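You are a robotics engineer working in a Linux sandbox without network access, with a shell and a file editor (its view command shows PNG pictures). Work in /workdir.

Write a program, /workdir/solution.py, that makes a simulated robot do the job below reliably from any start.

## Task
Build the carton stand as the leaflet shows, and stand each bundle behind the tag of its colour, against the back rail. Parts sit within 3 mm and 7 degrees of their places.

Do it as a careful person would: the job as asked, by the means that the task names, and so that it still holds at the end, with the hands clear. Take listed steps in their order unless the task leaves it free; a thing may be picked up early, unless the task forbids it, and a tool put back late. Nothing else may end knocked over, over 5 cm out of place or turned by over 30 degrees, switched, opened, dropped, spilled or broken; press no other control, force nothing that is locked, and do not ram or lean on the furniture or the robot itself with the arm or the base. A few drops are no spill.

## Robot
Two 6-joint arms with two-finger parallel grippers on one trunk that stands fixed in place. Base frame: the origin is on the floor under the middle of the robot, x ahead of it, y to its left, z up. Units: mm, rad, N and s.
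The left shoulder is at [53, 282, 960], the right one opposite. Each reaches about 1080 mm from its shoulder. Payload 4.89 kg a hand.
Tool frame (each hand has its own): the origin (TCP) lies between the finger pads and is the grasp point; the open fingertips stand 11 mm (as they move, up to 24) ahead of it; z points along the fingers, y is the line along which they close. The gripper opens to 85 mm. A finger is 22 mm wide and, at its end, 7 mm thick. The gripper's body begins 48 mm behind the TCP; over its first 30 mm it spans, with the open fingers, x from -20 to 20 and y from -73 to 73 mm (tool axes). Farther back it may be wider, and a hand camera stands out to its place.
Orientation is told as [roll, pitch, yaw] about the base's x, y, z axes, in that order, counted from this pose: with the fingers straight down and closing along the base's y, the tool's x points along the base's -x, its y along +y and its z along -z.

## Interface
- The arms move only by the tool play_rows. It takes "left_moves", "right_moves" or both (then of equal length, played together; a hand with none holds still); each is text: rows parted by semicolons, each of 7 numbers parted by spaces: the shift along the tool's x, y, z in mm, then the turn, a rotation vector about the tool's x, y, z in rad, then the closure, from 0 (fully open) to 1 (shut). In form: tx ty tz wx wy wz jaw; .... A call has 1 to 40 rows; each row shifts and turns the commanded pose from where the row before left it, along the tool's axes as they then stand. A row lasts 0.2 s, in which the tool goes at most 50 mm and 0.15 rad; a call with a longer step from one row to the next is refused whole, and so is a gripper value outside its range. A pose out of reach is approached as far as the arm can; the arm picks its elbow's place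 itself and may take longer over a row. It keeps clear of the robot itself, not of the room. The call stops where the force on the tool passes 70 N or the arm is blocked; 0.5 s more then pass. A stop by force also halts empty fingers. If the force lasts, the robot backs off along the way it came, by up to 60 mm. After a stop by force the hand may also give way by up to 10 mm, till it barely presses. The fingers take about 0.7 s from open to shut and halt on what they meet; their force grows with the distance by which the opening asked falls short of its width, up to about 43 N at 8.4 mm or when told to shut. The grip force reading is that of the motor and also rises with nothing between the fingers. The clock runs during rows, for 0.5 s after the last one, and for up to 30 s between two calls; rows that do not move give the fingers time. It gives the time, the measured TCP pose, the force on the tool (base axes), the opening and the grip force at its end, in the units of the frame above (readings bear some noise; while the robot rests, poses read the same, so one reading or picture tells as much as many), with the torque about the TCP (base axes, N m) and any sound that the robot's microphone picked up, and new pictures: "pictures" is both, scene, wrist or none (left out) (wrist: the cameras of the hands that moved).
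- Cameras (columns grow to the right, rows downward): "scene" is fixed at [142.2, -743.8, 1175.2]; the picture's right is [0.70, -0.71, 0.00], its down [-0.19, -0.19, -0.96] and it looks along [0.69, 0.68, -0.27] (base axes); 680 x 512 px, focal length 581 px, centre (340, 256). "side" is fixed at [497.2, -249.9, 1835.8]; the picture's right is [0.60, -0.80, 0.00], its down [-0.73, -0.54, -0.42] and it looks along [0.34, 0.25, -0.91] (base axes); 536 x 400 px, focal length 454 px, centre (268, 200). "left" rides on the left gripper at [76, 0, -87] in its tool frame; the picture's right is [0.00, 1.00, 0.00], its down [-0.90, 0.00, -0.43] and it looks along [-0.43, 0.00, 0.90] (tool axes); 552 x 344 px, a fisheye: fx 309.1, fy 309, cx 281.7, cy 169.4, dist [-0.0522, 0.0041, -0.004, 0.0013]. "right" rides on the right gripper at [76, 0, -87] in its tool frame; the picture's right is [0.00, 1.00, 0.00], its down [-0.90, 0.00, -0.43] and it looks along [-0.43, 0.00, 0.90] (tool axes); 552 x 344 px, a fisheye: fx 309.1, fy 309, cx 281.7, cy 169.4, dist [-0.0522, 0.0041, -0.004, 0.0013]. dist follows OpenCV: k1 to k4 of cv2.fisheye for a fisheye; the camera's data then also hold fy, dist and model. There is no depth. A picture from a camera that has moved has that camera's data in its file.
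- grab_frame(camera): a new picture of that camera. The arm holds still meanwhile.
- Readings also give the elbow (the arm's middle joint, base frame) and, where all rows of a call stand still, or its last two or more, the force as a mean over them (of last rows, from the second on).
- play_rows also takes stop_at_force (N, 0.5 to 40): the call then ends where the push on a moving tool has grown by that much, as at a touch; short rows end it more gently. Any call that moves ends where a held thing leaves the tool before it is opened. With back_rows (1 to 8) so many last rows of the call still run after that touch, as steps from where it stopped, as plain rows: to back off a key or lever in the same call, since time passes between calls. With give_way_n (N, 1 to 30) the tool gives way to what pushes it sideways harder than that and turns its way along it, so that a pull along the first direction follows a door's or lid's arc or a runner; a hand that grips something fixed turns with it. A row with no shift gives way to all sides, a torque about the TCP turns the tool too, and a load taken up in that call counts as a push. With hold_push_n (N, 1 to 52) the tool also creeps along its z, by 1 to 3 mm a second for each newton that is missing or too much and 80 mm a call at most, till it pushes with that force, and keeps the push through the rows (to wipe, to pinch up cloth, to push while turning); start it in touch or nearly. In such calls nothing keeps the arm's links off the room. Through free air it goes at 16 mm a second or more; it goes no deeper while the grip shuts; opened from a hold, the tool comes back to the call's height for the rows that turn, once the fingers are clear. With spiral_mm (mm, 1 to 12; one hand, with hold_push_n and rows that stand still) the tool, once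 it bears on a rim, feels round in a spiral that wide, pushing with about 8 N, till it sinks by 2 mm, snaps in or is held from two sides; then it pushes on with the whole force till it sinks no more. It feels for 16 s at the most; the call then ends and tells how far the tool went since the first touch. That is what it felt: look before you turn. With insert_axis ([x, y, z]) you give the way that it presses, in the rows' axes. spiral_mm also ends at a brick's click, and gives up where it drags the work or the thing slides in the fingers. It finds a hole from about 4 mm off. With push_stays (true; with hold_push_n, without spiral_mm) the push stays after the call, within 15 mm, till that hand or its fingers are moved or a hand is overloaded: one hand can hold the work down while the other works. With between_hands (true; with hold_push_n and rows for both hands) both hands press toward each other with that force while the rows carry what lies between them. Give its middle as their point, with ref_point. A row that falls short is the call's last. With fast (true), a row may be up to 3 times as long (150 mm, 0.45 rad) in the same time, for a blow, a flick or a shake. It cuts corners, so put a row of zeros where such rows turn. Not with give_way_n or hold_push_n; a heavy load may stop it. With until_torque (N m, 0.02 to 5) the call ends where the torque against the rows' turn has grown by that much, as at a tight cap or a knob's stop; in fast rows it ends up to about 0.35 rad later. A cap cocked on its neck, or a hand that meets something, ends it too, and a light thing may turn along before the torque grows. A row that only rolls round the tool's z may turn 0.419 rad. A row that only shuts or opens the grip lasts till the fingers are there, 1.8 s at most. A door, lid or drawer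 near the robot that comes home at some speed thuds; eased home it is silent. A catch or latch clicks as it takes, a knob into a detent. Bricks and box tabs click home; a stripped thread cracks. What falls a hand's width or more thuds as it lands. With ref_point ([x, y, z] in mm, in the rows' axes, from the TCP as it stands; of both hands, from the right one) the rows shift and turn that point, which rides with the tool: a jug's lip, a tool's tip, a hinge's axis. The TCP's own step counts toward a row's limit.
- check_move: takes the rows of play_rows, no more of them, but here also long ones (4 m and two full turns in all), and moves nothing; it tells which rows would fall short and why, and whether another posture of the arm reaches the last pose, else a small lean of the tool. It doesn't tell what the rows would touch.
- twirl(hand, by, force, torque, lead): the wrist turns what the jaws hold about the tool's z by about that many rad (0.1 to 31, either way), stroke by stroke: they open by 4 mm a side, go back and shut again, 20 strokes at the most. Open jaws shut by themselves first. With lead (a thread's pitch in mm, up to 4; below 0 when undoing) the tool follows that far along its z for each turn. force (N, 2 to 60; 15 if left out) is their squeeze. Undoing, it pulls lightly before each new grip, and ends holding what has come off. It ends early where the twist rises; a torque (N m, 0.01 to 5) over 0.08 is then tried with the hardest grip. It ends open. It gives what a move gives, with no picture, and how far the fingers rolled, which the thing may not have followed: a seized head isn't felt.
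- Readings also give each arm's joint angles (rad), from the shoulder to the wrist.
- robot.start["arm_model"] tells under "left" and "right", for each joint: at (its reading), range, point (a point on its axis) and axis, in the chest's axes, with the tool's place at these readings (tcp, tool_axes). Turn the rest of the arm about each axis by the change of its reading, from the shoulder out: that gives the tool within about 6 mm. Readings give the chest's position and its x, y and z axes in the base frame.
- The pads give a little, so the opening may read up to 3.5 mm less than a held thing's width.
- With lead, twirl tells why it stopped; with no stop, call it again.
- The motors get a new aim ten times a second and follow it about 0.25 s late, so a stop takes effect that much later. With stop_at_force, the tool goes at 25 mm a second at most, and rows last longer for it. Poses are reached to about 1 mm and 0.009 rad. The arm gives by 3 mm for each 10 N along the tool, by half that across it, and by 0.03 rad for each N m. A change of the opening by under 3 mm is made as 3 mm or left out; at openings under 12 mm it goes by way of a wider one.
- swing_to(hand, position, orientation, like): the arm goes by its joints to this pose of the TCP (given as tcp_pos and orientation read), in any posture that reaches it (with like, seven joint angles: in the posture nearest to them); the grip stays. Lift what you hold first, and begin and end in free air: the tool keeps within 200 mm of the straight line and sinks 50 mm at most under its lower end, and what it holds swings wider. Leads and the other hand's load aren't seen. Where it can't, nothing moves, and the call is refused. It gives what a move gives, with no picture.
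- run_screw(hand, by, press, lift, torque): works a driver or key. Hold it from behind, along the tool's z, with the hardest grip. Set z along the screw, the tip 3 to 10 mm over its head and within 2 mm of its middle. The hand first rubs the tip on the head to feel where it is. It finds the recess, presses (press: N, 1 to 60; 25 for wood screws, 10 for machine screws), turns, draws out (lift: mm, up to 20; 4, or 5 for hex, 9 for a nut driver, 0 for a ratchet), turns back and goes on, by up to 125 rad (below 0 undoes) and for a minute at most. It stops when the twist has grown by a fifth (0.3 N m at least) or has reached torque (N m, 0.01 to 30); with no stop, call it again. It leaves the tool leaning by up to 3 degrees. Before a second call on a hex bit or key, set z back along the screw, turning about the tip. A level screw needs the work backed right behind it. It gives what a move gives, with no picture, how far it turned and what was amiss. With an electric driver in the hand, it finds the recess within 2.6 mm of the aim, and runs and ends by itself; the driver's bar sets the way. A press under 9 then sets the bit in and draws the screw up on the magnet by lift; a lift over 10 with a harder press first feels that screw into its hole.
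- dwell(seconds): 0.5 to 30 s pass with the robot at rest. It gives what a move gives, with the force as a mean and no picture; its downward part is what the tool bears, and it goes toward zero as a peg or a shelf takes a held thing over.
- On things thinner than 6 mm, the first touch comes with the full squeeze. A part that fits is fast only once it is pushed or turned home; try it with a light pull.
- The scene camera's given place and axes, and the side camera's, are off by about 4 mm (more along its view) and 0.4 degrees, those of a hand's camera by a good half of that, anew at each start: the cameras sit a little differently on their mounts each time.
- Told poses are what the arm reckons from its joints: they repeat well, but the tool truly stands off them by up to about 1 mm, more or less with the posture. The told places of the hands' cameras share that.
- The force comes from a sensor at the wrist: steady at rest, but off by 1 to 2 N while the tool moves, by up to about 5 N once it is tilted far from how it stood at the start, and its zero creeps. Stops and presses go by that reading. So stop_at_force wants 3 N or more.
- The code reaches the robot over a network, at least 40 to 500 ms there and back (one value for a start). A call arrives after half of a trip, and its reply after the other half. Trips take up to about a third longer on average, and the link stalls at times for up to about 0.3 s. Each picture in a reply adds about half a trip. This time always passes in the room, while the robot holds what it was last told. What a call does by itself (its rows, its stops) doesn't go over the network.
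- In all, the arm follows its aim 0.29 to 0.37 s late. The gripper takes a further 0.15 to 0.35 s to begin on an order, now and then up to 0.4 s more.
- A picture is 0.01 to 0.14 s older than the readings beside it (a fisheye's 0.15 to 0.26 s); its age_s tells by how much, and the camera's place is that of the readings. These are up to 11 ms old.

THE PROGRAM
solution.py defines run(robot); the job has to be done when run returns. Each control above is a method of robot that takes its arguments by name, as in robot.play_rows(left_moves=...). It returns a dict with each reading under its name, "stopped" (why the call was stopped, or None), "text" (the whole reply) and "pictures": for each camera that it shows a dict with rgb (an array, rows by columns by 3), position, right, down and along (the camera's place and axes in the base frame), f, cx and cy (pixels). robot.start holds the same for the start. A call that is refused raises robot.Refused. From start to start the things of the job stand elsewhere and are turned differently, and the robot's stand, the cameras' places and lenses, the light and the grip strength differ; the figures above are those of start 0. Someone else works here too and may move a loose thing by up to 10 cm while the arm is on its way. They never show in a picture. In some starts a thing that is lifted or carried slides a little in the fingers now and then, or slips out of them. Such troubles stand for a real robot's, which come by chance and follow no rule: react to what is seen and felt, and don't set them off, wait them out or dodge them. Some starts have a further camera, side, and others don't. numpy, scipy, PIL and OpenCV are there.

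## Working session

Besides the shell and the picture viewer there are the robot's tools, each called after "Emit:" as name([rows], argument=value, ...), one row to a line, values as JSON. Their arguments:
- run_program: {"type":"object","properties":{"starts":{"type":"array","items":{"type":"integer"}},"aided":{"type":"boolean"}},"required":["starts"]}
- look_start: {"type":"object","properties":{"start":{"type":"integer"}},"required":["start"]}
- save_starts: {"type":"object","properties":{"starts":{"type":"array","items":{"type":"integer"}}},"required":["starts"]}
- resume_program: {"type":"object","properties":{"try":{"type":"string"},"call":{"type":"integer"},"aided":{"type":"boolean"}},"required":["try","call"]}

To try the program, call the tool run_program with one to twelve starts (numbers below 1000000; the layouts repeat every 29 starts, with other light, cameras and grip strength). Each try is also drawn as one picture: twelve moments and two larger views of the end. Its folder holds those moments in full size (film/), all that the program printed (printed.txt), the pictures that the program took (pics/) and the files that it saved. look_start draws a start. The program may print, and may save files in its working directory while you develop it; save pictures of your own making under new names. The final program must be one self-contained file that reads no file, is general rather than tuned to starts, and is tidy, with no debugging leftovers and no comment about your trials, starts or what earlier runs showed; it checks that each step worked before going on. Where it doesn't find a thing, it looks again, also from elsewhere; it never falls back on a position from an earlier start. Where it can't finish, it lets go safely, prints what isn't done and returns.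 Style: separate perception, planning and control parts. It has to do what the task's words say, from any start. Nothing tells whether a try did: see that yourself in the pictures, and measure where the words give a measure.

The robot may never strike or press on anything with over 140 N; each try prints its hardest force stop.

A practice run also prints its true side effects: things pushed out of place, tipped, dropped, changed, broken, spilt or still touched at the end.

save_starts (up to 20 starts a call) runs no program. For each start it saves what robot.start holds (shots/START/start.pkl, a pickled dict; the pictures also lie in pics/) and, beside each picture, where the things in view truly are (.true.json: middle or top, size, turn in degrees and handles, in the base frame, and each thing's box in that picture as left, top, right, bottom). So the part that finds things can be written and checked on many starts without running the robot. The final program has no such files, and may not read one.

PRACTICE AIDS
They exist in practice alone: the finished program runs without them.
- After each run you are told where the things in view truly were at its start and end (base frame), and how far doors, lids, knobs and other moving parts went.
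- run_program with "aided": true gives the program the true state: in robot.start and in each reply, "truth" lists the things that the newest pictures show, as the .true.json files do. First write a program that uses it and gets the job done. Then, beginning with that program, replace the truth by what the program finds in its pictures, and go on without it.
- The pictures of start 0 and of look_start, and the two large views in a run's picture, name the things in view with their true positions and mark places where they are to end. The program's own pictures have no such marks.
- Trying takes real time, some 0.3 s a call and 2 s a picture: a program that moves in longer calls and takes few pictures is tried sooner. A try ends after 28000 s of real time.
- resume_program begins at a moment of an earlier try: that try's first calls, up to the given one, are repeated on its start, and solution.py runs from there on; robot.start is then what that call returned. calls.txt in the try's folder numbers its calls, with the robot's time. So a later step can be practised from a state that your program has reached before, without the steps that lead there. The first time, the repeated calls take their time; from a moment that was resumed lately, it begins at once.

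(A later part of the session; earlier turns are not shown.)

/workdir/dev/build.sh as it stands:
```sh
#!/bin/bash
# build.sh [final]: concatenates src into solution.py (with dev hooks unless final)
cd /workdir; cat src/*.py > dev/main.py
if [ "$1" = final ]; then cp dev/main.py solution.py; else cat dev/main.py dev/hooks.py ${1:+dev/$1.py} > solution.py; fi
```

Emit:
run_program(starts=[8,9,10,11,12,13,14,15])

```text
start 8: the program ran to its end; ended at 525 s after 231 calls; force stops 0; side effects: none; picture: runs/015_start8/film.png
truly, at the start (base frame, mm): stand base middle [894.0, -127.0, 778.0], turned -90.0 degrees; wire hoop middle [913.0, 233.0, 805.0], turned -90.0 degrees; wire hoop middle [913.0, 188.0, 805.0], turned -90.0 degrees; wire hoop middle [913.0, 143.0, 805.0], turned -90.0 degrees; wire hoop middle [913.0, 98.0, 805.0], turned -90.0 degrees; wire hoop middle [914.0, 53.0, 805.0], turned -90.0 degrees; back rail middle [729.0, -127.0, 772.0], turned -90.0 degrees; green size tag middle [783.0, 110.0, 787.0], turned -90.0 degrees; green-banded bundle middle [885.0, -368.0, 808.0], turned -90.0 degrees; blue size tag middle [783.0, 238.0, 787.0], turned -90.0 degrees; blue-banded bundle middle [886.0, -500.0, 813.0], turned -90.0 degrees; orange size tag middle [784.0, 46.0, 787.0], turned -90.0 degrees; orange-banded bundle middle [885.0, -302.0, 819.0], turned -90.0 degrees; red size tag middle [783.0, 174.0, 787.0], turned -90.0 degrees; red-banded bundle middle [885.0, -434.0, 826.0], turned -90.0 degrees; tag holder middle [783.0, 142.0, 767.0], turned -90.0 degrees
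truly, at the end (base frame, mm): stand base middle [894.0, -127.0, 778.0], turned -90.0 degrees; wire hoop middle [918.0, -23.0, 803.0], turned -90.0 degrees; wire hoop middle [918.0, -75.0, 803.0], turned -90.0 degrees; wire hoop middle [920.0, -125.0, 803.0], turned -90.0 degrees; wire hoop middle [920.0, -179.0, 803.0], turned -90.0 degrees; wire hoop middle [920.0, -229.0, 803.0], turned -90.0 degrees; back rail middle [1007.0, -126.0, 794.0], turned -90.0 degrees; green size tag middle [788.0, -49.0, 785.0], turned -90.0 degrees; green-banded bundle middle [885.0, -368.0, 808.0], turned -90.0 degrees; blue size tag middle [788.0, -101.0, 785.0], turned -90.0 degrees; blue-banded bundle middle [886.0, -500.0, 813.0], turned -90.0 degrees; orange size tag middle [788.0, -153.0, 785.0], turned -90.0 degrees; orange-banded bundle middle [915.0, -153.0, 841.0], turned -90.0 degrees; red size tag middle [788.0, -205.0, 785.0], turned -90.0 degrees; red-banded bundle middle [886.0, -435.0, 826.0], turned -90.0 degrees; stand board middle [864.0, -127.0, 754.0], turned -90.0 degrees
[231]    LOST in play right 21 from [ 882.9 -434.5  913.1] at [ 883.  -434.6  990.5] gap 29.6 stopped in row 4 (right hand): the held thing left the tool; the comma
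Looking again: the red bundle slipped out of the right hand.
Traceback (most recent call last):
  File "solution.py", line 2055, in run
    try: _run(robot)
         ~~~~^^^^^^^
  File "solution.py", line 1973, in run
    done = job.build()
  File "solution.py", line 1947, in build
    placed = sum(part.in_place() for part in self.scene.parts)
  File "solution.py", line 1947, in <genexpr>
    placed = sum(part.in_place() for part in self.scene.parts)
                 ~~~~~~~~~~~~~^^
  File "solution.py", line 323, in in_place
    anchor = pose(ENTRY_DEPTH[self.kind] / 2 * Z)
                  ~~~~~~~~~~~^^^^^^^^^^^
KeyError: 'base'
[231] END cpu 32 clock 524

start 9: the program ran to its end; ended at 709 s after 274 calls; force stops 0; side effects: none; picture: runs/015_start9/film.png
truly, at the start (base frame, mm): stand base middle [811.0, -70.0, 778.0], turned -3.0 degrees; wire hoop middle [805.0, 290.0, 805.0], turned -90.0 degrees; wire hoop middle [805.0, 245.0, 805.0], turned -90.0 degrees; wire hoop middle [805.0, 200.0, 805.0], turned -90.0 degrees; wire hoop middle [805.0, 155.0, 805.0], turned -90.0 degrees; wire hoop middle [805.0, 110.0, 805.0], turned -90.0 degrees; back rail middle [620.0, -70.0, 772.0], turned -90.0 degrees; green size tag middle [675.0, 167.0, 787.0], turned -90.0 degrees; green-banded bundle middle [775.0, -311.0, 808.0], turned -90.0 degrees; blue size tag middle [675.0, 295.0, 787.0], turned -90.0 degrees; blue-banded bundle middle [775.0, -443.0, 813.0], turned -90.0 degrees; orange size tag middle [675.0, 103.0, 787.0], turned -90.0 degrees; orange-banded bundle middle [775.0, -245.0, 819.0], turned -90.0 degrees; red size tag middle [675.0, 231.0, 787.0], turned -90.0 degrees; red-banded bundle middle [775.0, -377.0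, 826.0], turned -90.0 degrees; tag holder middle [675.0, 199.0, 767.0], turned -90.0 degrees
truly, at the end (base frame, mm): stand base middle [811.0, -70.0, 778.0], turned -3.0 degrees; wire hoop middle [813.0, -45.0, 803.0], turned 177.0 degrees; wire hoop middle [761.0, -43.0, 803.0], turned 177.0 degrees; wire hoop middle [863.0, -48.0, 803.0], turned 177.0 degrees; wire hoop middle [709.0, -39.0, 803.0], turned 177.0 degrees; wire hoop middle [916.0, -51.0, 803.0], turned -3.0 degrees; back rail middle [817.0, 42.0, 794.0], turned -3.0 degrees; green size tag middle [728.0, -172.0, 785.0], turned -3.0 degrees; green-banded bundle middle [735.0, -25.0, 830.0], turned -3.0 degrees; blue size tag middle [780.0, -174.0, 785.0], turned 177.0 degrees; blue-banded bundle middle [786.0, -38.0, 835.0], turned -3.0 degrees; orange size tag middle [831.0, -177.0, 785.0], turned -3.0 degrees; orange-banded bundle middle [837.0, -50.0, 841.0], turned -3.0 degrees; red size tag middle [883.0, -180.0, 785.0], turned 177.0 degrees; red-banded bundle middle [889.0, -63.0, 848.0], turned -3.0 degrees; stand board middle [755.0, -70.0, 754.0], turned -90.0 degrees
Traceback (most recent call last):
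  File "solution.py", line 2055, in run
    try: _run(robot)
         ~~~~^^^^^^^
  File "solution.py", line 1973, in run
    done = job.build()
  File "solution.py", line 1947, in build
    placed = sum(part.in_place() for part in self.scene.parts)
  File "solution.py", line 1947, in <genexpr>
    placed = sum(part.in_place() for part in self.scene.parts)
                 ~~~~~~~~~~~~~^^
  File "solution.py", line 323, in in_place
    anchor = pose(ENTRY_DEPTH[self.kind] / 2 * Z)
                  ~~~~~~~~~~~^^^^^^^^^^^
KeyError: 'base'
[274] END cpu 67 clock 708

start 10: the program ran to its end; ended at 220 s after 105 calls; force stops 0; side effects: none; picture: runs/015_start10/film.png
truly, at the start (base frame, mm): stand base middle [835.0, -20.0, 778.0], turned -90.0 degrees; wire hoop middle [855.0, 340.0, 805.0], turned -90.0 degrees; wire hoop middle [855.0, 295.0, 805.0], turned -90.0 degrees; wire hoop middle [855.0, 250.0, 805.0], turned -90.0 degrees; wire hoop middle [855.0, 205.0, 805.0], turned -90.0 degrees; wire hoop middle [855.0, 160.0, 805.0], turned -90.0 degrees; back rail middle [670.0, -20.0, 772.0], turned -90.0 degrees; green size tag middle [725.0, 217.0, 787.0], turned -90.0 degrees; green-banded bundle middle [825.0, -261.0, 808.0], turned -90.0 degrees; blue size tag middle [725.0, 345.0, 787.0], turned -90.0 degrees; blue-banded bundle middle [825.0, -393.0, 813.0], turned -90.0 degrees; orange size tag middle [725.0, 153.0, 787.0], turned -90.0 degrees; orange-banded bundle middle [825.0, -195.0, 819.0], turned -90.0 degrees; red size tag middle [725.0, 281.0, 787.0], turned -90.0 degrees; red-banded bundle middle [825.0, -327.0, 826.0], turned -90.0 degrees; tag holder middle [725.0, 249.0, 767.0], turned -90.0 degrees
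truly, at the end (base frame, mm): stand base middle [835.0, -20.0, 778.0], turned -90.0 degrees; wire hoop middle [855.0, 340.0, 805.0], turned -90.0 degrees; wire hoop middle [869.0, 15.0, 783.0], turned 173.0 degrees; wire hoop middle [860.0, -22.0, 803.0], turned -90.0 degrees; wire hoop middle [860.0, -72.0, 803.0], turned -90.0 degrees; wire hoop middle [859.0, -124.0, 803.0], turned -90.0 degrees; back rail middle [670.0, -20.0, 772.0], turned -90.0 degrees; green size tag middle [725.0, 217.0, 787.0], turned -90.0 degrees; green-banded bundle middle [825.0, -261.0, 808.0], turned -90.0 degrees; blue size tag middle [725.0, 345.0, 787.0], turned -90.0 degrees; blue-banded bundle middle [825.0, -393.0, 813.0], turned -90.0 degrees; orange size tag middle [725.0, 153.0, 787.0], turned -90.0 degrees; orange-banded bundle middle [825.0, -195.0, 819.0], turned -90.0 degrees; red size tag middle [725.0, 281.0, 787.0], turned -90.0 degrees; red-banded bundle middle [825.0, -327.0, 826.0], turned -90.0 degrees; stand board middle [805.0, -20.0, 754.0], turned -90.0 degrees
[105]    LOST in play left 12 from [852.4 294.4 897.3] at [858.5  30.4 895. ] gap 0.0 stopped in row 12 (left hand): the held thing left the tool; the comma
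Looking again: the hoop 1 slipped out of the left hand.
Traceback (most recent call last):
  File "solution.py", line 2055, in run
    try: _run(robot)
         ~~~~^^^^^^^
  File "solution.py", line 1973, in run
    done = job.build()
  File "solution.py", line 1947, in build
    placed = sum(part.in_place() for part in self.scene.parts)
  File "solution.py", line 1947, in <genexpr>
    placed = sum(part.in_place() for part in self.scene.parts)
                 ~~~~~~~~~~~~~^^
  File "solution.py", line 323, in in_place
    anchor = pose(ENTRY_DEPTH[self.kind] / 2 * Z)
                  ~~~~~~~~~~~^^^^^^^^^^^
KeyError: 'base'
[105] END cpu 17 clock 217

start 11: the program ran to its end; ended at 685 s after 298 calls; force stops 0; side effects: none; picture: runs/015_start11/film.png
truly, at the start (base frame, mm): stand base middle [885.0, -120.0, 778.0], turned -90.0 degrees; wire hoop middle [905.0, 240.0, 805.0], turned -90.0 degrees; wire hoop middle [905.0, 195.0, 805.0], turned -90.0 degrees; wire hoop middle [905.0, 150.0, 805.0], turned -90.0 degrees; wire hoop middle [905.0, 105.0, 805.0], turned -90.0 degrees; wire hoop middle [905.0, 60.0, 805.0], turned -90.0 degrees; back rail middle [720.0, -120.0, 772.0], turned -90.0 degrees; green size tag middle [775.0, 117.0, 787.0], turned -90.0 degrees; green-banded bundle middle [875.0, -361.0, 808.0], turned -90.0 degrees; blue size tag middle [775.0, 245.0, 787.0], turned -90.0 degrees; blue-banded bundle middle [875.0, -493.0, 813.0], turned -90.0 degrees; orange size tag middle [775.0, 53.0, 787.0], turned -90.0 degrees; orange-banded bundle middle [875.0, -295.0, 819.0], turned -90.0 degrees; red size tag middle [775.0, 181.0, 787.0], turned -90.0 degrees; red-banded bundle middle [875.0, -427.0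, 826.0], turned -90.0 degrees; tag holder middle [775.0, 149.0, 767.0], turned -90.0 degrees
truly, at the end (base frame, mm): stand base middle [885.0, -120.0, 778.0], turned -90.0 degrees; wire hoop middle [910.0, -16.0, 803.0], turned -90.0 degrees; wire hoop middle [910.0, -68.0, 803.0], turned -90.0 degrees; wire hoop middle [911.0, -120.0, 803.0], turned -90.0 degrees; wire hoop middle [910.0, -174.0, 803.0], turned -90.0 degrees; wire hoop middle [910.0, -224.0, 803.0], turned -90.0 degrees; back rail middle [998.0, -121.0, 794.0], turned -90.0 degrees; green size tag middle [779.0, -43.0, 785.0], turned -90.0 degrees; green-banded bundle middle [925.0, -42.0, 830.0], turned -90.0 degrees; blue size tag middle [779.0, -95.0, 785.0], turned -90.0 degrees; blue-banded bundle middle [916.0, -94.0, 835.0], turned -90.0 degrees; orange size tag middle [779.0, -146.0, 785.0], turned -90.0 degrees; orange-banded bundle middle [906.0, -146.0, 841.0], turned -90.0 degrees; red size tag middle [779.0, -198.0, 785.0], turned -90.0 degrees; red-banded bundle middle [896.0, -198.0, 848.0], turned -90.0 degrees; stand board middle [855.0, -120.0, 754.0], turned -90.0 degrees
[123] SEAT hoop 1 [-0.1   0.06  5.18  3.28  0.04  0.17] base [ 884.34 -120.14  780.64    0.      0.     -0.03] OFF
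[133] REPLAN hoop 1
[236] REPLAN orange bundle
Traceback (most recent call last):
  File "solution.py", line 2055, in run
    try: _run(robot)
         ~~~~^^^^^^^
  File "solution.py", line 1973, in run
    done = job.build()
  File "solution.py", line 1947, in build
    placed = sum(part.in_place() for part in self.scene.parts)
  File "solution.py", line 1947, in <genexpr>
    placed = sum(part.in_place() for part in self.scene.parts)
                 ~~~~~~~~~~~~~^^
  File "solution.py", line 323, in in_place
    anchor = pose(ENTRY_DEPTH[self.kind] / 2 * Z)
                  ~~~~~~~~~~~^^^^^^^^^^^
KeyError: 'base'
[298] END cpu 46 clock 685

start 12: the program ran to its end; ended at 614 s after 277 calls; force stops 0; side effects: none; picture: runs/015_start12/film.png
truly, at the start (base frame, mm): stand base middle [853.0, -138.0, 778.0], turned -88.0 degrees; wire hoop middle [860.0, 223.0, 805.0], turned -88.0 degrees; wire hoop middle [862.0, 178.0, 805.0], turned -88.0 degrees; wire hoop middle [864.0, 133.0, 805.0], turned -88.0 degrees; wire hoop middle [865.0, 88.0, 805.0], turned -88.0 degrees; wire hoop middle [867.0, 43.0, 805.0], turned -88.0 degrees; back rail middle [688.0, -143.0, 772.0], turned -88.0 degrees; green size tag middle [735.0, 95.0, 787.0], turned -88.0 degrees; green-banded bundle middle [851.0, -379.0, 808.0], turned -88.0 degrees; blue size tag middle [730.0, 223.0, 787.0], turned -88.0 degrees; blue-banded bundle middle [855.0, -511.0, 813.0], turned -88.0 degrees; orange size tag middle [737.0, 31.0, 787.0], turned -88.0 degrees; orange-banded bundle middle [849.0, -313.0, 819.0], turned -88.0 degrees; red size tag middle [733.0, 159.0, 787.0], turned -88.0 degrees; red-banded bundle middle [853.0, -445.0, 826.0], turned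 -88.0 degrees; tag holder middle [734.0, 127.0, 767.0], turned -88.0 degrees
truly, at the end (base frame, mm): stand base middle [853.0, -138.0, 778.0], turned -88.0 degrees; wire hoop middle [875.0, -33.0, 803.0], turned -88.0 degrees; wire hoop middle [875.0, -83.0, 803.0], turned -88.0 degrees; wire hoop middle [878.0, -137.0, 803.0], turned -88.0 degrees; wire hoop middle [879.0, -189.0, 803.0], turned -88.0 degrees; wire hoop middle [882.0, -241.0, 803.0], turned -88.0 degrees; back rail middle [965.0, -134.0, 794.0], turned -88.0 degrees; green size tag middle [745.0, -64.0, 785.0], turned -88.0 degrees; green-banded bundle middle [891.0, -59.0, 830.0], turned -88.0 degrees; blue size tag middle [746.0, -116.0, 785.0], turned -88.0 degrees; blue-banded bundle middle [882.0, -112.0, 835.0], turned -88.0 degrees; orange size tag middle [748.0, -167.0, 785.0], turned -88.0 degrees; orange-banded bundle middle [875.0, -163.0, 841.0], turned -88.0 degrees; red size tag middle [750.0, -220.0, 785.0], turned -88.0 degrees; red-banded bundle middle [867.0, -216.0, 848.0], turned -88.0 degrees; stand board middle [823.0, -139.0, 754.0], turned -88.0 degrees
Traceback (most recent call last):
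  File "solution.py", line 2055, in run
    try: _run(robot)
         ~~~~^^^^^^^
  File "solution.py", line 1973, in run
    done = job.build()
  File "solution.py", line 1947, in build
    placed = sum(part.in_place() for part in self.scene.parts)
  File "solution.py", line 1947, in <genexpr>
    placed = sum(part.in_place() for part in self.scene.parts)
                 ~~~~~~~~~~~~~^^
  File "solution.py", line 323, in in_place
    anchor = pose(ENTRY_DEPTH[self.kind] / 2 * Z)
                  ~~~~~~~~~~~^^^^^^^^^^^
KeyError: 'base'
[277] END cpu 40 clock 614

start 13: the program ran to its end; ended at 684 s after 298 calls; force stops 0; side effects: none; picture: runs/015_start13/film.png
truly, at the start (base frame, mm): stand base middle [870.0, 17.0, 778.0], turned 1.0 degrees; wire hoop middle [855.0, 390.0, 805.0], turned -90.0 degrees; wire hoop middle [855.0, 345.0, 805.0], turned -90.0 degrees; wire hoop middle [855.0, 300.0, 805.0], turned -90.0 degrees; wire hoop middle [855.0, 255.0, 805.0], turned -90.0 degrees; wire hoop middle [855.0, 210.0, 805.0], turned -90.0 degrees; back rail middle [670.0, 30.0, 772.0], turned -90.0 degrees; green size tag middle [725.0, 267.0, 787.0], turned -90.0 degrees; green-banded bundle middle [825.0, -211.0, 808.0], turned -90.0 degrees; blue size tag middle [725.0, 395.0, 787.0], turned -90.0 degrees; blue-banded bundle middle [825.0, -343.0, 813.0], turned -90.0 degrees; orange size tag middle [725.0, 203.0, 787.0], turned -90.0 degrees; orange-banded bundle middle [825.0, -145.0, 819.0], turned -90.0 degrees; red size tag middle [725.0, 331.0, 787.0], turned -90.0 degrees; red-banded bundle middle [825.0, -277.0, 826.0], turned -90.0 degrees; tag holder middle [725.0, 299.0, 767.0], turned -90.0 degrees
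truly, at the end (base frame, mm): stand base middle [870.0, 17.0, 778.0], turned 1.0 degrees; wire hoop middle [920.0, 33.0, 783.0], turned 10.0 degrees; wire hoop middle [919.0, 43.0, 803.0], turned -179.0 degrees; wire hoop middle [872.0, 42.0, 803.0], turned -179.0 degrees; wire hoop middle [818.0, 40.0, 803.0], turned -179.0 degrees; wire hoop middle [764.0, 40.0, 803.0], turned -179.0 degrees; back rail middle [670.0, 30.0, 772.0], turned -90.0 degrees; green size tag middle [725.0, 267.0, 787.0], turned -90.0 degrees; green-banded bundle middle [825.0, -211.0, 808.0], turned -90.0 degrees; blue size tag middle [725.0, 395.0, 787.0], turned -90.0 degrees; blue-banded bundle middle [825.0, -343.0, 813.0], turned -90.0 degrees; orange size tag middle [725.0, 203.0, 787.0], turned -90.0 degrees; orange-banded bundle middle [825.0, -145.0, 819.0], turned -90.0 degrees; red size tag middle [725.0, 331.0, 787.0], turned -90.0 degrees; red-banded bundle middle [825.0, -277.0, 826.0], turned -90.0 degrees; stand board middle [805.0, 30.0, 754.0], turned -90.0 degrees
[ 57] REPLAN hoop 4
[ 78] REPLAN hoop 5
[ 99] REPLAN hoop 1
[105] LOWER FAILED hoop 1
[125] REPLAN hoop 3
[144] REPLAN hoop 2
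[155] NOT SEATED hoop 2 [853.77 392.65 762.22   0.    -0.     0.31]
[166] REPLAN hoop 2
[170] REPLAN hoop 2
[181] NOT SEATED hoop 2 [852.65 392.96 762.22  -0.    -0.     0.48]
[192] REPLAN hoop 2
[196] REPLAN hoop 2
[201] LOWER FAILED hoop 2
[212] NOT SEATED hoop 2 [853.23 396.31 762.22  -0.     0.     0.17]
[223] REPLAN hoop 2
[234] NOT SEATED hoop 2 [854.04 398.24 762.22  -0.    -0.     0.48]
[245] REPLAN hoop 2
[250] LOWER FAILED hoop 2
[256] LOWER FAILED hoop 2
[259] REPLAN hoop 2
[264] LOWER FAILED hoop 2
[270] LOWER FAILED hoop 2
[276] LOWER FAILED hoop 2
[287] NOT SEATED hoop 2 [854.36 400.08 762.57   2.04  -0.06  -0.37]
[297] REPLAN hoop 2
[298]    LOST in play left 37 from [969.2  47.4 895.3] at [ 913.2   69.6 1107.8] gap 0.0 stopped in row 9 (left hand): the held thing left the tool; the comman
Looking again: the hoop 2 slipped out of the left hand.
Traceback (most recent call last):
  File "solution.py", line 2055, in run
    try: _run(robot)
         ~~~~^^^^^^^
  File "solution.py", line 1973, in run
    done = job.build()
  File "solution.py", line 1947, in build
    placed = sum(part.in_place() for part in self.scene.parts)
  File "solution.py", line 1947, in <genexpr>
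    placed = sum(part.in_place() for part in self.scene.parts)
                 ~~~~~~~~~~~~~^^
  File "solution.py", line 323, in in_place
    anchor = pose(ENTRY_DEPTH[self.kind] / 2 * Z)
                  ~~~~~~~~~~~^^^^^^^^^^^
KeyError: 'base'
[298] END cpu 70 clock 677

start 14: the program ran to its end; ended at 721 s after 278 calls; force stops 0; side effects: none; picture: runs/015_start14/film.png
truly, at the start (base frame, mm): stand base middle [840.0, -27.0, 778.0], turned -90.0 degrees; wire hoop middle [859.0, 333.0, 805.0], turned -90.0 degrees; wire hoop middle [859.0, 288.0, 805.0], turned -90.0 degrees; wire hoop middle [859.0, 243.0, 805.0], turned -90.0 degrees; wire hoop middle [859.0, 198.0, 805.0], turned -90.0 degrees; wire hoop middle [860.0, 153.0, 805.0], turned -90.0 degrees; back rail middle [675.0, -28.0, 772.0], turned -90.0 degrees; green size tag middle [729.0, 209.0, 787.0], turned -90.0 degrees; green-banded bundle middle [831.0, -268.0, 808.0], turned -90.0 degrees; blue size tag middle [729.0, 337.0, 787.0], turned -90.0 degrees; blue-banded bundle middle [823.0, -399.0, 813.0], turned -91.0 degrees; orange size tag middle [730.0, 145.0, 787.0], turned -90.0 degrees; orange-banded bundle middle [831.0, -202.0, 819.0], turned -90.0 degrees; red size tag middle [729.0, 273.0, 787.0], turned -90.0 degrees; red-banded bundle middle [832.0, -334.0, 826.0], turned -90.0 degrees; tag holder middle [729.0, 241.0, 767.0], turned -90.0 degrees
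truly, at the end (base frame, mm): stand base middle [840.0, -27.0, 778.0], turned -90.0 degrees; wire hoop middle [865.0, 79.0, 803.0], turned -90.0 degrees; wire hoop middle [866.0, 25.0, 803.0], turned -90.0 degrees; wire hoop middle [866.0, -30.0, 803.0], turned -90.0 degrees; wire hoop middle [865.0, -81.0, 803.0], turned -90.0 degrees; wire hoop middle [865.0, -131.0, 803.0], turned -90.0 degrees; back rail middle [953.0, -27.0, 794.0], turned -90.0 degrees; green size tag middle [734.0, 50.0, 785.0], turned -90.0 degrees; green-banded bundle middle [880.0, 52.0, 830.0], turned -90.0 degrees; blue size tag middle [734.0, -2.0, 785.0], turned -90.0 degrees; blue-banded bundle middle [871.0, -1.0, 835.0], turned -90.0 degrees; orange size tag middle [735.0, -54.0, 785.0], turned -90.0 degrees; orange-banded bundle middle [861.0, -53.0, 841.0], turned -90.0 degrees; red size tag middle [735.0, -106.0, 785.0], turned -90.0 degrees; red-banded bundle middle [852.0, -105.0, 848.0], turned -90.0 degrees; stand board middle [810.0, -28.0, 754.0], turned -90.0 degrees
truly, parts that move: flat sock carton first long base flap turns from 90 (shut) to 0 (open) degrees: 0 at the start, 0 to 0 on the way, 0 at the end
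[ 17]    play right 30  at [748.7 -55.5 969.7] err [ 308.7   364.5   -65.95   21.45   -0.01 -164.77] F [-0.2  0.5 -0.2] gap 85.2 0.2  ['right hand out of reach, approached as far as the arm can: row 4 (row 4: joint 6 at its end (1 is at the shoulder); short by 17.0 mm and 0.105 rad)']
Traceback (most recent call last):
  File "solution.py", line 2055, in run
    try: _run(robot)
         ~~~~^^^^^^^
  File "solution.py", line 1973, in run
    done = job.build()
  File "solution.py", line 1947, in build
    placed = sum(part.in_place() for part in self.scene.parts)
  File "solution.py", line 1947, in <genexpr>
    placed = sum(part.in_place() for part in self.scene.parts)
                 ~~~~~~~~~~~~~^^
  File "solution.py", line 323, in in_place
    anchor = pose(ENTRY_DEPTH[self.kind] / 2 * Z)
                  ~~~~~~~~~~~^^^^^^^^^^^
KeyError: 'base'
[278] END cpu 45 clock 720

start 15: the program ran to its end; ended at 635 s after 276 calls; force stops 0; side effects: none; picture: runs/015_start15/film.png
truly, at the start (base frame, mm): stand base middle [847.0, -27.0, 778.0], turned -90.0 degrees; wire hoop middle [868.0, 333.0, 805.0], turned -90.0 degrees; wire hoop middle [867.0, 288.0, 805.0], turned -90.0 degrees; wire hoop middle [867.0, 243.0, 805.0], turned -90.0 degrees; wire hoop middle [867.0, 198.0, 805.0], turned -90.0 degrees; wire hoop middle [867.0, 153.0, 805.0], turned -90.0 degrees; back rail middle [682.0, -27.0, 772.0], turned -90.0 degrees; green size tag middle [737.0, 210.0, 787.0], turned -90.0 degrees; green-banded bundle middle [836.0, -268.0, 808.0], turned -90.0 degrees; blue size tag middle [738.0, 338.0, 787.0], turned -90.0 degrees; blue-banded bundle middle [836.0, -400.0, 813.0], turned -90.0 degrees; orange size tag middle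 [737.0, 146.0, 787.0], turned -90.0 degrees; orange-banded bundle middle [837.0, -202.0, 819.0], turned -90.0 degrees; red size tag middle [737.0, 274.0, 787.0], turned -90.0 degrees; red-banded bundle middle [836.0, -334.0, 826.0], turned -90.0 degrees; tag holder middle [737.0, 242.0, 767.0], turned -90.0 degrees
truly, at the end (base frame, mm): stand base middle [847.0, -27.0, 778.0], turned -90.0 degrees; wire hoop middle [873.0, 77.0, 803.0], turned -90.0 degrees; wire hoop middle [873.0, 24.0, 803.0], turned -90.0 degrees; wire hoop middle [873.0, -28.0, 803.0], turned -90.0 degrees; wire hoop middle [871.0, -81.0, 803.0], turned -90.0 degrees; wire hoop middle [872.0, -133.0, 803.0], turned -90.0 degrees; back rail middle [960.0, -28.0, 794.0], turned -90.0 degrees; green size tag middle [741.0, 51.0, 785.0], turned -90.0 degrees; green-banded bundle middle [888.0, 51.0, 830.0], turned -90.0 degrees; blue size tag middle [741.0, -1.0, 785.0], turned -90.0 degrees; blue-banded bundle middle [878.0, -1.0, 835.0], turned -90.0 degrees; orange size tag middle [741.0, -53.0, 785.0], turned -90.0 degrees; orange-banded bundle middle [868.0, -53.0, 841.0], turned -90.0 degrees; red size tag middle [741.0, -104.0, 785.0], turned -90.0 degrees; red-banded bundle middle [858.0, -105.0, 848.0], turned -90.0 degrees; stand board middle [817.0, -27.0, 754.0], turned -90.0 degrees
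truly, parts that move: flat sock carton first long base flap turns from 90 (shut) to 0 (open) degrees: 0 at the start, 0 to 0 on the way, 0 at the end
Traceback (most recent call last):
  File "solution.py", line 2055, in run
    try: _run(robot)
         ~~~~^^^^^^^
  File "solution.py", line 1973, in run
    done = job.build()
  File "solution.py", line 1947, in build
    placed = sum(part.in_place() for part in self.scene.parts)
  File "solution.py", line 1947, in <genexpr>
    placed = sum(part.in_place() for part in self.scene.parts)
                 ~~~~~~~~~~~~~^^
  File "solution.py", line 323, in in_place
    anchor = pose(ENTRY_DEPTH[self.kind] / 2 * Z)
                  ~~~~~~~~~~~^^^^^^^^^^^
KeyError: 'base'
[276] END cpu 39 clock 634
```

```bash
cd /workdir && sed -i 's/placed = sum(part.in_place() for part in self.scene.parts)/placed = sum(part.in_place() for part in self.scene.seated())/' src/g_job.py && dev/build.sh && cd dev && OMP_NUM_THREADS=1 python fake.py 3 13; cd ..; sed -n '/^\[ 5[0-9]/,/^\[ 6[5-9]/p' runs/015_start13/log.txt | cut -c1-230 | head -40
```

```text
3 True sim 606 calls 197 pics 93 parks 11 cpu 28 slow 3.0 []
13 True sim 656 calls 201 pics 93 parks 13 cpu 31 slow 2.5 ['PUT  red tag       right4 lean 8']
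[ 50   114s]    fit hoop dark [50] sup 0.95 n 88 moved [-0.07  0.37  0.05 -0.03 -0.01  0.09] to [855.17 210.23 762.26]
[ 51   117s]    play left 12 {'stop_at_force': 6} at [850.8 207.2 857.1] err [ 0.16  0.19 -0.14 -0.05 -0.13  0.15] F [-0.2  1.1  0.5] gap 24.3 0.1  
[ 52   118s]    play left 3  at [850.8 207.  857.1] err [ 0.16 -0.01 -0.14 -0.22 -0.11 -0.03] F [-0.5  0.   0.4] gap 7.2 33.0  
[ 53   121s]    play left 10 {'stop_at_force': 15} at [851.1 207.6 897.3] err [0.46 0.59 0.06 0.19 0.19 0.05] F [-0.3  0.7 -0.5] gap 6.1 31.3  
[ 53   121s] PUT  hoop 4        left  cost  4.1 site [ 0.  0. 83.] w 6 tilt 25 roll   79 str 798 room 8.6 open 24 lean 0 cpu 0.0
[ 54   127s]    play left 24  at [970.6  48.6 895.5] err [ 0.54  0.77  0.06  0.2  -0.19  0.06] F [-2.   0.6  1. ] gap 6.1 30.9  
[ 55   132s]    play right 20  at [964.3 -46.2 887.4] err [ 0.08  0.1   0.03 -0.07 -0.06 -0.11] F [-0.4  1.   0.3] gap 85.1 0.0  
[ 57   132s]    fit base yellow [56, 57] sup 1.00 n 326 moved [-0.13 -0.14  0.14 -0.03  0.06  0.1 ] to [869.66  16.47 780.56]
[ 57   132s]    fit hoop dark [56, 57] sup 0.19 n 127 moved [ 0.27 -0.58 -0.22 -0.18 -0.31  0.06] to [974.41  43.68 799.85]
[ 57   132s]    fit base yellow [56, 57] sup 1.00 n 333 moved [-0.36 -0.26  0.14 -0.06  0.09  0.11] to [869.43  16.36 780.55]
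[ 57   132s]    fit hoop dark [56, 57] sup 0.62 n 71 moved [ 19.67   6.71   1.59   5.09 -13.53   1.38] to [993.8   50.98 801.65]
[ 57   132s]    fit base yellow [56, 57] sup 1.00 n 326 moved [-0.27 -0.31  0.16 -0.06  0.08  0.12] to [869.52  16.31 780.58]
[ 57   132s]    fit hoop dark [56, 57] sup 0.19 n 130 moved [ 5.37 -7.55 -3.07 -9.57 -3.3  -2.62] to [978.82  52.63 798.6 ]
[ 57   132s]    fit base yellow [56, 57] sup 1.00 n 338 moved [-0.07 -0.21  0.22 -0.04  0.08  0.11] to [869.72  16.41 780.64]
[ 57   132s]    fit hoop dark [56, 57] sup 0.73 n 81 moved [ 18.86  11.76   6.39  10.44 -14.26   2.89] to [992.85  40.09 807.95]
[ 57   132s]    fit base yellow [56, 57] sup 1.00 n 317 moved [-0.17 -0.32  0.14 -0.06  0.08  0.11] to [869.62  16.3  780.56]
[ 57   132s]    fit hoop dark [56, 57] sup 0.19 n 135 moved [ -0.31 -25.49  -6.09 -20.51   1.07  -5.33] to [971.16  53.58 801.81]
[ 57   132s]    fit base yellow [56, 57] sup 1.00 n 328 moved [-0.   -0.22  0.27 -0.05  0.09  0.1 ] to [869.79  16.39 780.68]
[ 57   132s]    fit hoop dark [56, 57] sup 0.44 n 103 moved [11.86 13.97 -4.45 12.88 -8.    3.71] to [984.52  23.3  803.2 ]
[ 57   132s]    fit base yellow [56, 57] sup 1.00 n 323 moved [-0.19 -0.22  0.21 -0.04  0.07  0.12] to [869.61  16.4  780.63]
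[ 57   132s]    fit hoop dark [56, 57] sup 0.15 n 158 moved [-15.17  -9.62   2.21  -6.9   12.27  -1.74] to [934.43  34.21 805.95]
[ 57   132s]    fit base yellow [56, 57] sup 1.00 n 335 moved [-0.15 -0.24  0.2  -0.04  0.08  0.11] to [869.64  16.38 780.61]
[ 57   132s]    fit hoop dark [56, 57] sup 0.83 n 90 moved [-3.88 -2.39 -2.47 -1.64  2.81 -0.17] to [994.77  42.29 801.34]
[ 57   132s] REPLAN hoop 4
[ 57   132s] PUT  hoop 4        left  cost  2.0 site [ 0.  0. 83.] w 6 tilt 18 roll   75 str 662 room 8.7 open 24 lean 0 cpu 0.0
[ 58   135s]    play left 10  at [765.9  44.2 897. ] err [ 0.45  0.48 -0.32  0.18  0.19  0.11] F [-1.3  0.1  0.5] gap 6.1 30.9  
[ 59   138s]    play right 9  at [756.1 -50.4 886.8] err [ 0.63  0.12 -0.18 -0.07 -0.06 -0.11] F [-0.5  1.1  0.2] gap 85.1 0.0  
[ 61   138s]    fit base yellow [60, 61] sup 1.00 n 354 moved [-0.15 -0.   -0.08 -0.03  0.03  0.06] to [869.49  16.38 780.33]
[ 61   138s]    fit hoop dark [60, 61] sup 0.93 n 122 moved [ 0.1   1.3   1.71  0.92 -0.17 -0.07] to [765.4   41.33 801.59]
[ 62   140s]    play left 4 {'stop_at_force': 8} at [765.6  44.5 891.4] err [ 0.09  0.62 -0.4  -0.19  0.09  0.06] F [-1.5  0.4  0.2] gap 6.1 31.3  
[ 63   145s]    play left 21 {'stop_at_force': 6} at [765.6  44.  855.9] err [ 0.09  0.12  2.39 -0.37  0.09 -0.05] F [-2.3  0.6  4. ] gap 6.1 31.4  
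[ 64   147s]    play left 3  at [765.9  43.8 853.6] err [ 0.39 -0.08  0.09 -0.02  0.09 -0.11] F [-1.6  0.   0.9] gap 12.9 0.2  
[ 65   148s]    play left 3  at [765.9  43.8 853.6] err [ 0.39 -0.08  0.09 -0.02  0.09 -0.11] F [-1.6  0.6  0.8] gap 23.9 0.1  
```

```bash
cd /workdir && grep -v "fit base" runs/015_start13/log.txt | sed -n '/^\[13[0-9]/,/^\[18[2-9]/p' | cut -c1-200 | head -90
```

```text
[130   274s]    play left 20 {'stop_at_force': 6} at [922.3  48.2 856.1] err [ 0.86  0.5   1.93 -0.22 -0.28  0.02] F [-2.1  0.4  6.1] gap 6.1 31.6  
[131   276s]    play left 3  at [922.4  48.2 856.1] err [ 0.96  0.5   1.93 -0.22 -0.22  0.12] F [-1.3  0.2  1.1] gap 12.9 0.0  
[132   278s]    play left 3  at [922.4  48.2 856.2] err [ 0.96  0.5   2.03 -0.22 -0.22  0.12] F [-1.4  0.3  1.4] gap 23.9 0.0  
[133   280s]    play left 8  at [921.   64.6 900.2] err [ 1.14  0.13 -1.04 -0.22 -0.22  0.12] F [-2.1  0.1  0.5] gap 23.9 0.0  
[135   280s]    fit hoop dark [134, 135] sup 0.99 n 162 moved [ 0.09  0.35 -0.28 -0.12  0.13 -0.01] to [921.35  42.56 760.13]
[135   280s] SEAT hoop 3 [ 0.46 -0.17 -0.22  0.08  0.05  0.01] base [869.69  16.16 780.42  -0.     0.    91.07] 
[135   280s] PICK hoop 2        left  cost  7.7 site [ 0.  0. 83.] w 6 tilt 25 roll    9 str 613 room 8.6 open 24 at [850. 387. 857.] cpu 0.8
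[136   286s]    play left 17  at [833.7 374.8 901.1] err [ 0.73  0.32 -1.52 -0.11 -0.18 -0.18] F [0.6 0.4 0.6] gap 23.9 0.1  
[137   287s]    play left 3  at [833.7 374.7 901.1] err [ 0.44  0.09 -0.91 -0.07 -0.11 -0.11] F [0.5 0.4 0.6] gap 23.9 0.0  
[138   287s]    fit hoop dark [138] sup 0.27 n 74 moved [-0.05 -0.24 -0.04  0.01 -0.   -0.06] to [854.58 389.59 762.18]
[138   287s]    fit hoop dark [138] sup 0.94 n 88 moved [-0.17  2.71  0.09 -0.04 -0.01  0.23] to [854.46 392.53 762.31]
[139   290s]    play left 13 {'stop_at_force': 6} at [850.8 389.8 856.7] err [ 0.86  0.5  -0.54 -0.11 -0.18  0.1 ] F [0.3 0.5 1.5] gap 23.9 0.1  
[140   292s]    play left 3  at [850.8 389.5 856.7] err [ 0.86  0.2  -0.54 -0.33 -0.16  0.03] F [ 0.4 -0.1  1.5] gap 7.2 32.0  
[141   295s]    play left 9 {'stop_at_force': 15} at [851.1 389.2 896.3] err [ 1.16 -0.1  -0.94 -0.12 -0.24  0.1 ] F [ 0.4  1.1 -0.3] gap 6.1 30.7  
[141   295s] PUT  hoop 2        left  cost  4.1 site [ 0.  0. 83.] w 6 tilt 25 roll   79 str 797 room 8.6 open 24 lean 0 cpu 0.0
[142   300s]    play left 24  at [971.2  47.6 894.6] err [ 1.3   0.03 -0.84  0.3  -0.31  0.33] F [-1.9  0.5  1. ] gap 6.1 31.3  
[144   300s]    fit hoop dark [143, 144] sup 0.20 n 128 moved [ 0.03 -0.98  0.15 -0.03 -0.21  0.04] to [975.07  42.68 799.72]
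[144   300s]    fit hoop dark [143, 144] sup 0.59 n 118 moved [13.19 -6.93 -1.   -5.28 -8.94 -1.68] to [988.23  36.72 798.57]
[144   300s]    fit hoop dark [143, 144] sup 0.15 n 150 moved [ -2.82 -10.43  -3.24 -13.43   2.27  -3.64] to [971.41  49.13 797.95]
[144   300s]    fit hoop dark [143, 144] sup 0.73 n 124 moved [ 17.13  14.33   1.63   9.87 -12.26   2.7 ] to [992.13  42.05 802.67]
[144   300s]    fit hoop dark [143, 144] sup 0.23 n 148 moved [ -3.77 -10.87  -4.22 -15.05   3.07  -4.15] to [968.31  67.56 803.23]
[144   300s]    fit hoop dark [143, 144] sup 0.31 n 97 moved [ 5.8  10.26 -0.69  3.75 -4.78  1.03] to [979.58  18.96 806.4 ]
[144   300s]    fit hoop dark [143, 144] sup 0.27 n 142 moved [-8.16 -8.66 -0.24 -5.03  6.82 -1.31] to [942.33  34.38 802.91]
[144   300s]    fit hoop dark [143, 144] sup 0.79 n 118 moved [-5.38 -0.97 -1.54 -0.4   3.72 -0.11] to [994.16  43.26 801.88]
[144   300s] REPLAN hoop 2
[144   300s] PUT  hoop 2        left  cost  3.2 site [ 0.  0. 83.] w 6 tilt 19 roll    7 str 613 room 8.3 open 24 lean 0 cpu 2.5
[145   311s]    play left 25  at [851.2 393.2 894.9] err [ 1.44  0.79 -1.4   0.22  0.04 -0.21] F [-0.5  0.9  0.8] gap 6.1 31.2  
[146   314s]    play right 12  at [772.4 249.8 986.7] err [ 0.1   0.92 -0.21 -0.23  0.22  0.1 ] F [-0.3 -0.1  0.4] gap 85.1 0.1  
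[148   314s]    fit hoop dark [147, 148] sup 0.40 n 129 moved [-1.    2.45 -0.33  1.86  0.16  0.16] to [854.73 396.42 800.48]
[148   314s]    fit hoop dark [147, 148] sup 1.00 n 122 moved [-3.24  3.1  -1.54  1.96  1.48  0.69] to [852.5  397.07 799.27]
[149   316s]    play left 5 {'stop_at_force': 8} at [850.6 393.5 890.3] err [-0.77 -0.43  0.4  -0.27 -0.04  0.21] F [-0.6  0.7  0.3] gap 6.1 31.0  
[150   321s]    play left 19 {'stop_at_force': 6} at [850.3 393.7 856.6] err [-1.07 -0.23  1.14 -0.43 -0.04  0.09] F [ 0.6 -0.3  3.8] gap 6.1 31.5  
[151   322s]    play left 3  at [850.6 393.6 855.7] err [-0.77 -0.33  0.24 -0.43 -0.04  0.09] F [-0.7  0.3  1.4] gap 12.9 0.1  
[152   324s]    play left 3  at [850.6 393.6 855.7] err [-0.77 -0.33  0.24 -0.43 -0.04  0.09] F [-0.7  0.4  1.1] gap 23.9 0.0  
[153   326s]    play left 8  at [834.2 391.7 902.8] err [-1.07  0.28  0.07 -0.43 -0.04  0.09] F [-0.7  0.9  0.5] gap 23.9 0.1  
[155   326s]    fit hoop dark [154, 155] sup 1.00 n 133 moved [-1.44 -1.15 -0.39  0.14 -0.36  0.37] to [853.77 392.65 761.82]
[155   326s] NOT SEATED hoop 2 [853.77 392.65 762.22   0.    -0.     0.31]
[155   326s] PICK hoop 2        left  cost  7.7 site [ 0.  0. 83.] w 6 tilt 25 roll    8 str 612 room 8.6 open 24 at [849. 389. 857.] cpu 0.4
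[156   333s]    play right 26  at [ 439.8 -419.8 1038.1] err [-0.2   0.2  -0.32 -0.    0.23  0.11] F [-0.1  0.2 -0.1] gap 85.1 0.1  
[157   335s]    play left 6  at [831.4 377.3 902.5] err [-0.83  0.15 -0.12 -0.31  0.01  0.15] F [0.3 1.  0.3] gap 23.9 0.1  
[158   336s]    play left 3  at [831.4 377.3 902.5] err [-0.5   0.09 -0.07 -0.3   0.01  0.05] F [0.4 0.7 0.1] gap 23.9 0.1  
[159   336s]    fit hoop dark [159] sup 0.93 n 87 moved [ 0.04  0.12  0.05 -0.02 -0.01  0.15] to [853.81 392.77 762.27]
[160   340s]    play left 12 {'stop_at_force': 6} at [849.1 390.2 856.9] err [-0.21  0.69 -0.34 -0.42  0.02 -0.03] F [0.3 0.6 1.1] gap 23.9 0.1  
[161   341s]    play left 3  at [849.1 389.7 857. ] err [-0.21  0.19 -0.24 -0.47  0.02 -0.05] F [ 0.4 -0.8  1.2] gap 7.2 31.8  
[162   344s]    play left 10 {'stop_at_force': 15} at [849.5 389.7 897.4] err [ 0.19  0.19  0.16  0.17 -0.03 -0.05] F [-0.1  0.6 -0.2] gap 6.1 31.1  
[162   344s] PUT  hoop 2        left  cost  4.1 site [ 0.  0. 83.] w 6 tilt 25 roll   79 str 797 room 8.6 open 24 lean 0 cpu 0.0
[163   350s]    play left 25  at [970.8  49.3 895.9] err [ 0.91  0.45  0.46  0.2  -0.19  0.07] F [-2.3  0.5  0.9] gap 6.1 31.4  
[164   356s]    play right 25  at [964.9 -46.8 889. ] err [ 0.48 -1.2   1.23  0.05  0.07 -0.26] F [-0.5  0.2  0.4] gap 85.1 0.1  
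[166   356s]    fit hoop dark [165, 166] sup 0.20 n 126 moved [ 0.82 -0.85 -0.22 -0.25 -0.62  0.01] to [975.24  44.2  800.36]
[166   356s]    fit hoop dark [165, 166] sup 0.79 n 84 moved [ 19.02  -2.01   3.46   0.44 -13.63   0.02] to [993.44  43.04 804.03]
[166   356s]    fit hoop dark [165, 166] sup 0.18 n 132 moved [ -1.8  -13.45  -2.89 -13.91   1.59  -3.73] to [971.91  47.52 799.29]
[166   356s]    fit hoop dark [165, 166] sup 0.77 n 83 moved [ 18.14  10.58   6.68  10.85 -13.78   2.96] to [992.42  39.7  808.75]
[166   356s]    fit hoop dark [165, 166] sup 0.22 n 131 moved [ -2.52 -15.26   1.13 -16.18   1.44  -4.47] to [969.18  64.6  809.52]
[166   356s]    fit hoop dark [165, 166] sup 0.51 n 104 moved [ 14.93  19.89  -0.29  18.12 -10.72   5.25] to [987.88  30.01 807.87]
[166   356s]    fit hoop dark [165, 166] sup 0.14 n 157 moved [-16.26 -11.35   3.31  -7.72  13.01  -2.02] to [933.62  33.26 807.5 ]
[166   356s]    fit hoop dark [165, 166] sup 0.79 n 92 moved [-4.48 -4.41 -2.51 -2.02  3.34 -0.33] to [994.45  41.06 801.85]
[166   356s] REPLAN hoop 2
[166   356s] PUT  hoop 2        left  cost  3.2 site [ 0.  0. 83.] w 6 tilt 20 roll    8 str 603 room 8.8 open 24 lean 0 cpu 2.4
[167   368s]    play left 34  at [845.9 392.3 895.6] err [-0.45 -0.48 -0.71 -0.3   0.04  0.04] F [-0.9  0.5  0.9] gap 6.1 31.6  
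[168   371s]    play right 13  at [770.  246.7 987.7] err [ 0.24 -0.51  0.1  -0.2  -0.07 -0.08] F [-0.3  0.2  0.1] gap 85.1 0.2  
[170   371s]    fit hoop dark [169, 170] sup 0.61 n 134 moved [ 0.57  1.86 -0.42  1.24 -0.95 -0.29] to [853.86 393.86 801.28]
[170   371s]    fit hoop dark [169, 170] sup 0.98 n 141 moved [ 1.93  2.41 -6.62  1.19 -3.56 -0.55] to [855.23 394.41 795.08]
[170   371s] REPLAN hoop 2
[170   371s] PUT  hoop 2        left  cost  1.6 site [ 0.  0. 83.] w 6 tilt 17 roll    7 str 623 room 8.8 open 24 lean 0 cpu 2.4
[171   376s]    play left 5  at [850.  392.3 902.8] err [-0.76 -0.03 -0.6   0.08  0.06  0.02] F [-0.4  0.   0.4] gap 6.1 31.7  
[172   377s]    play right 2  at [769.4 247.5 987.7] err [-0.03 -0.64 -0.01 -0.2  -0.07 -0.08] F [-0.5 -0.5  0.3] gap 85.1 0.1  
[174   377s]    fit hoop dark [173, 174] sup 0.90 n 137 moved [ 0.37 -0.18 -0.4   0.01 -0.08  0.2 ] to [853.53 392.7  801.22]
[175   379s]    play left 4 {'stop_at_force': 8} at [849.7 391.8 897.2] err [-0.14 -0.64 -0.6   0.09 -0.16  0.14] F [-0.7  0.2  1. ] gap 6.1 32.2  
[176   383s]    play left 19 {'stop_at_force': 6} at [849.7 392.3 862.6] err [-0.14 -0.14  0.79  0.09 -0.16  0.03] F [0.3 0.8 2.7] gap 6.1 31.7  
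[177   385s]    play left 3  at [849.1 391.7 861.5] err [-0.74 -0.74 -0.31  0.09 -0.16  0.03] F [0.  0.2 0.6] gap 12.9 0.0  
[178   386s]    play left 3  at [849.1 391.7 861.5] err [-0.74 -0.74 -0.31  0.09 -0.16  0.03] F [-0.2  0.3  0.7] gap 23.9 0.0  
[179   389s]    play left 8  at [834.3 392.1 909.5] err [-1.15  0.07 -0.19  0.09 -0.16  0.03] F [-0.5  0.4  0.5] gap 23.9 0.1  
[181   389s]    fit hoop dark [180, 181] sup 1.00 n 143 moved [-0.43  0.29 -0.43 -0.17 -0.1  -0.06] to [852.65 392.97 761.78]
[181   389s] NOT SEATED hoop 2 [852.65 392.96 762.22  -0.    -0.     0.48]
[181   389s] PICK hoop 2        left  cost  7.7 site [ 0.  0. 83.] w 6 tilt 25 roll    8 str 611 room 8.6 open 24 at [848. 390. 857.] cpu 0.4
[182   395s]    play right 26  at [ 440.7 -420.3 1037. ] err [ 0.7  -0.3  -1.42  0.11  0.11  0.23] F [ 0.4 -0.2  0.2] gap 85.1 0.0  
```

```bash
cd /workdir/dev && OMP_NUM_THREADS=1 python replay.py 015_start13 56 57 60 61
```

```text
(no output)
```

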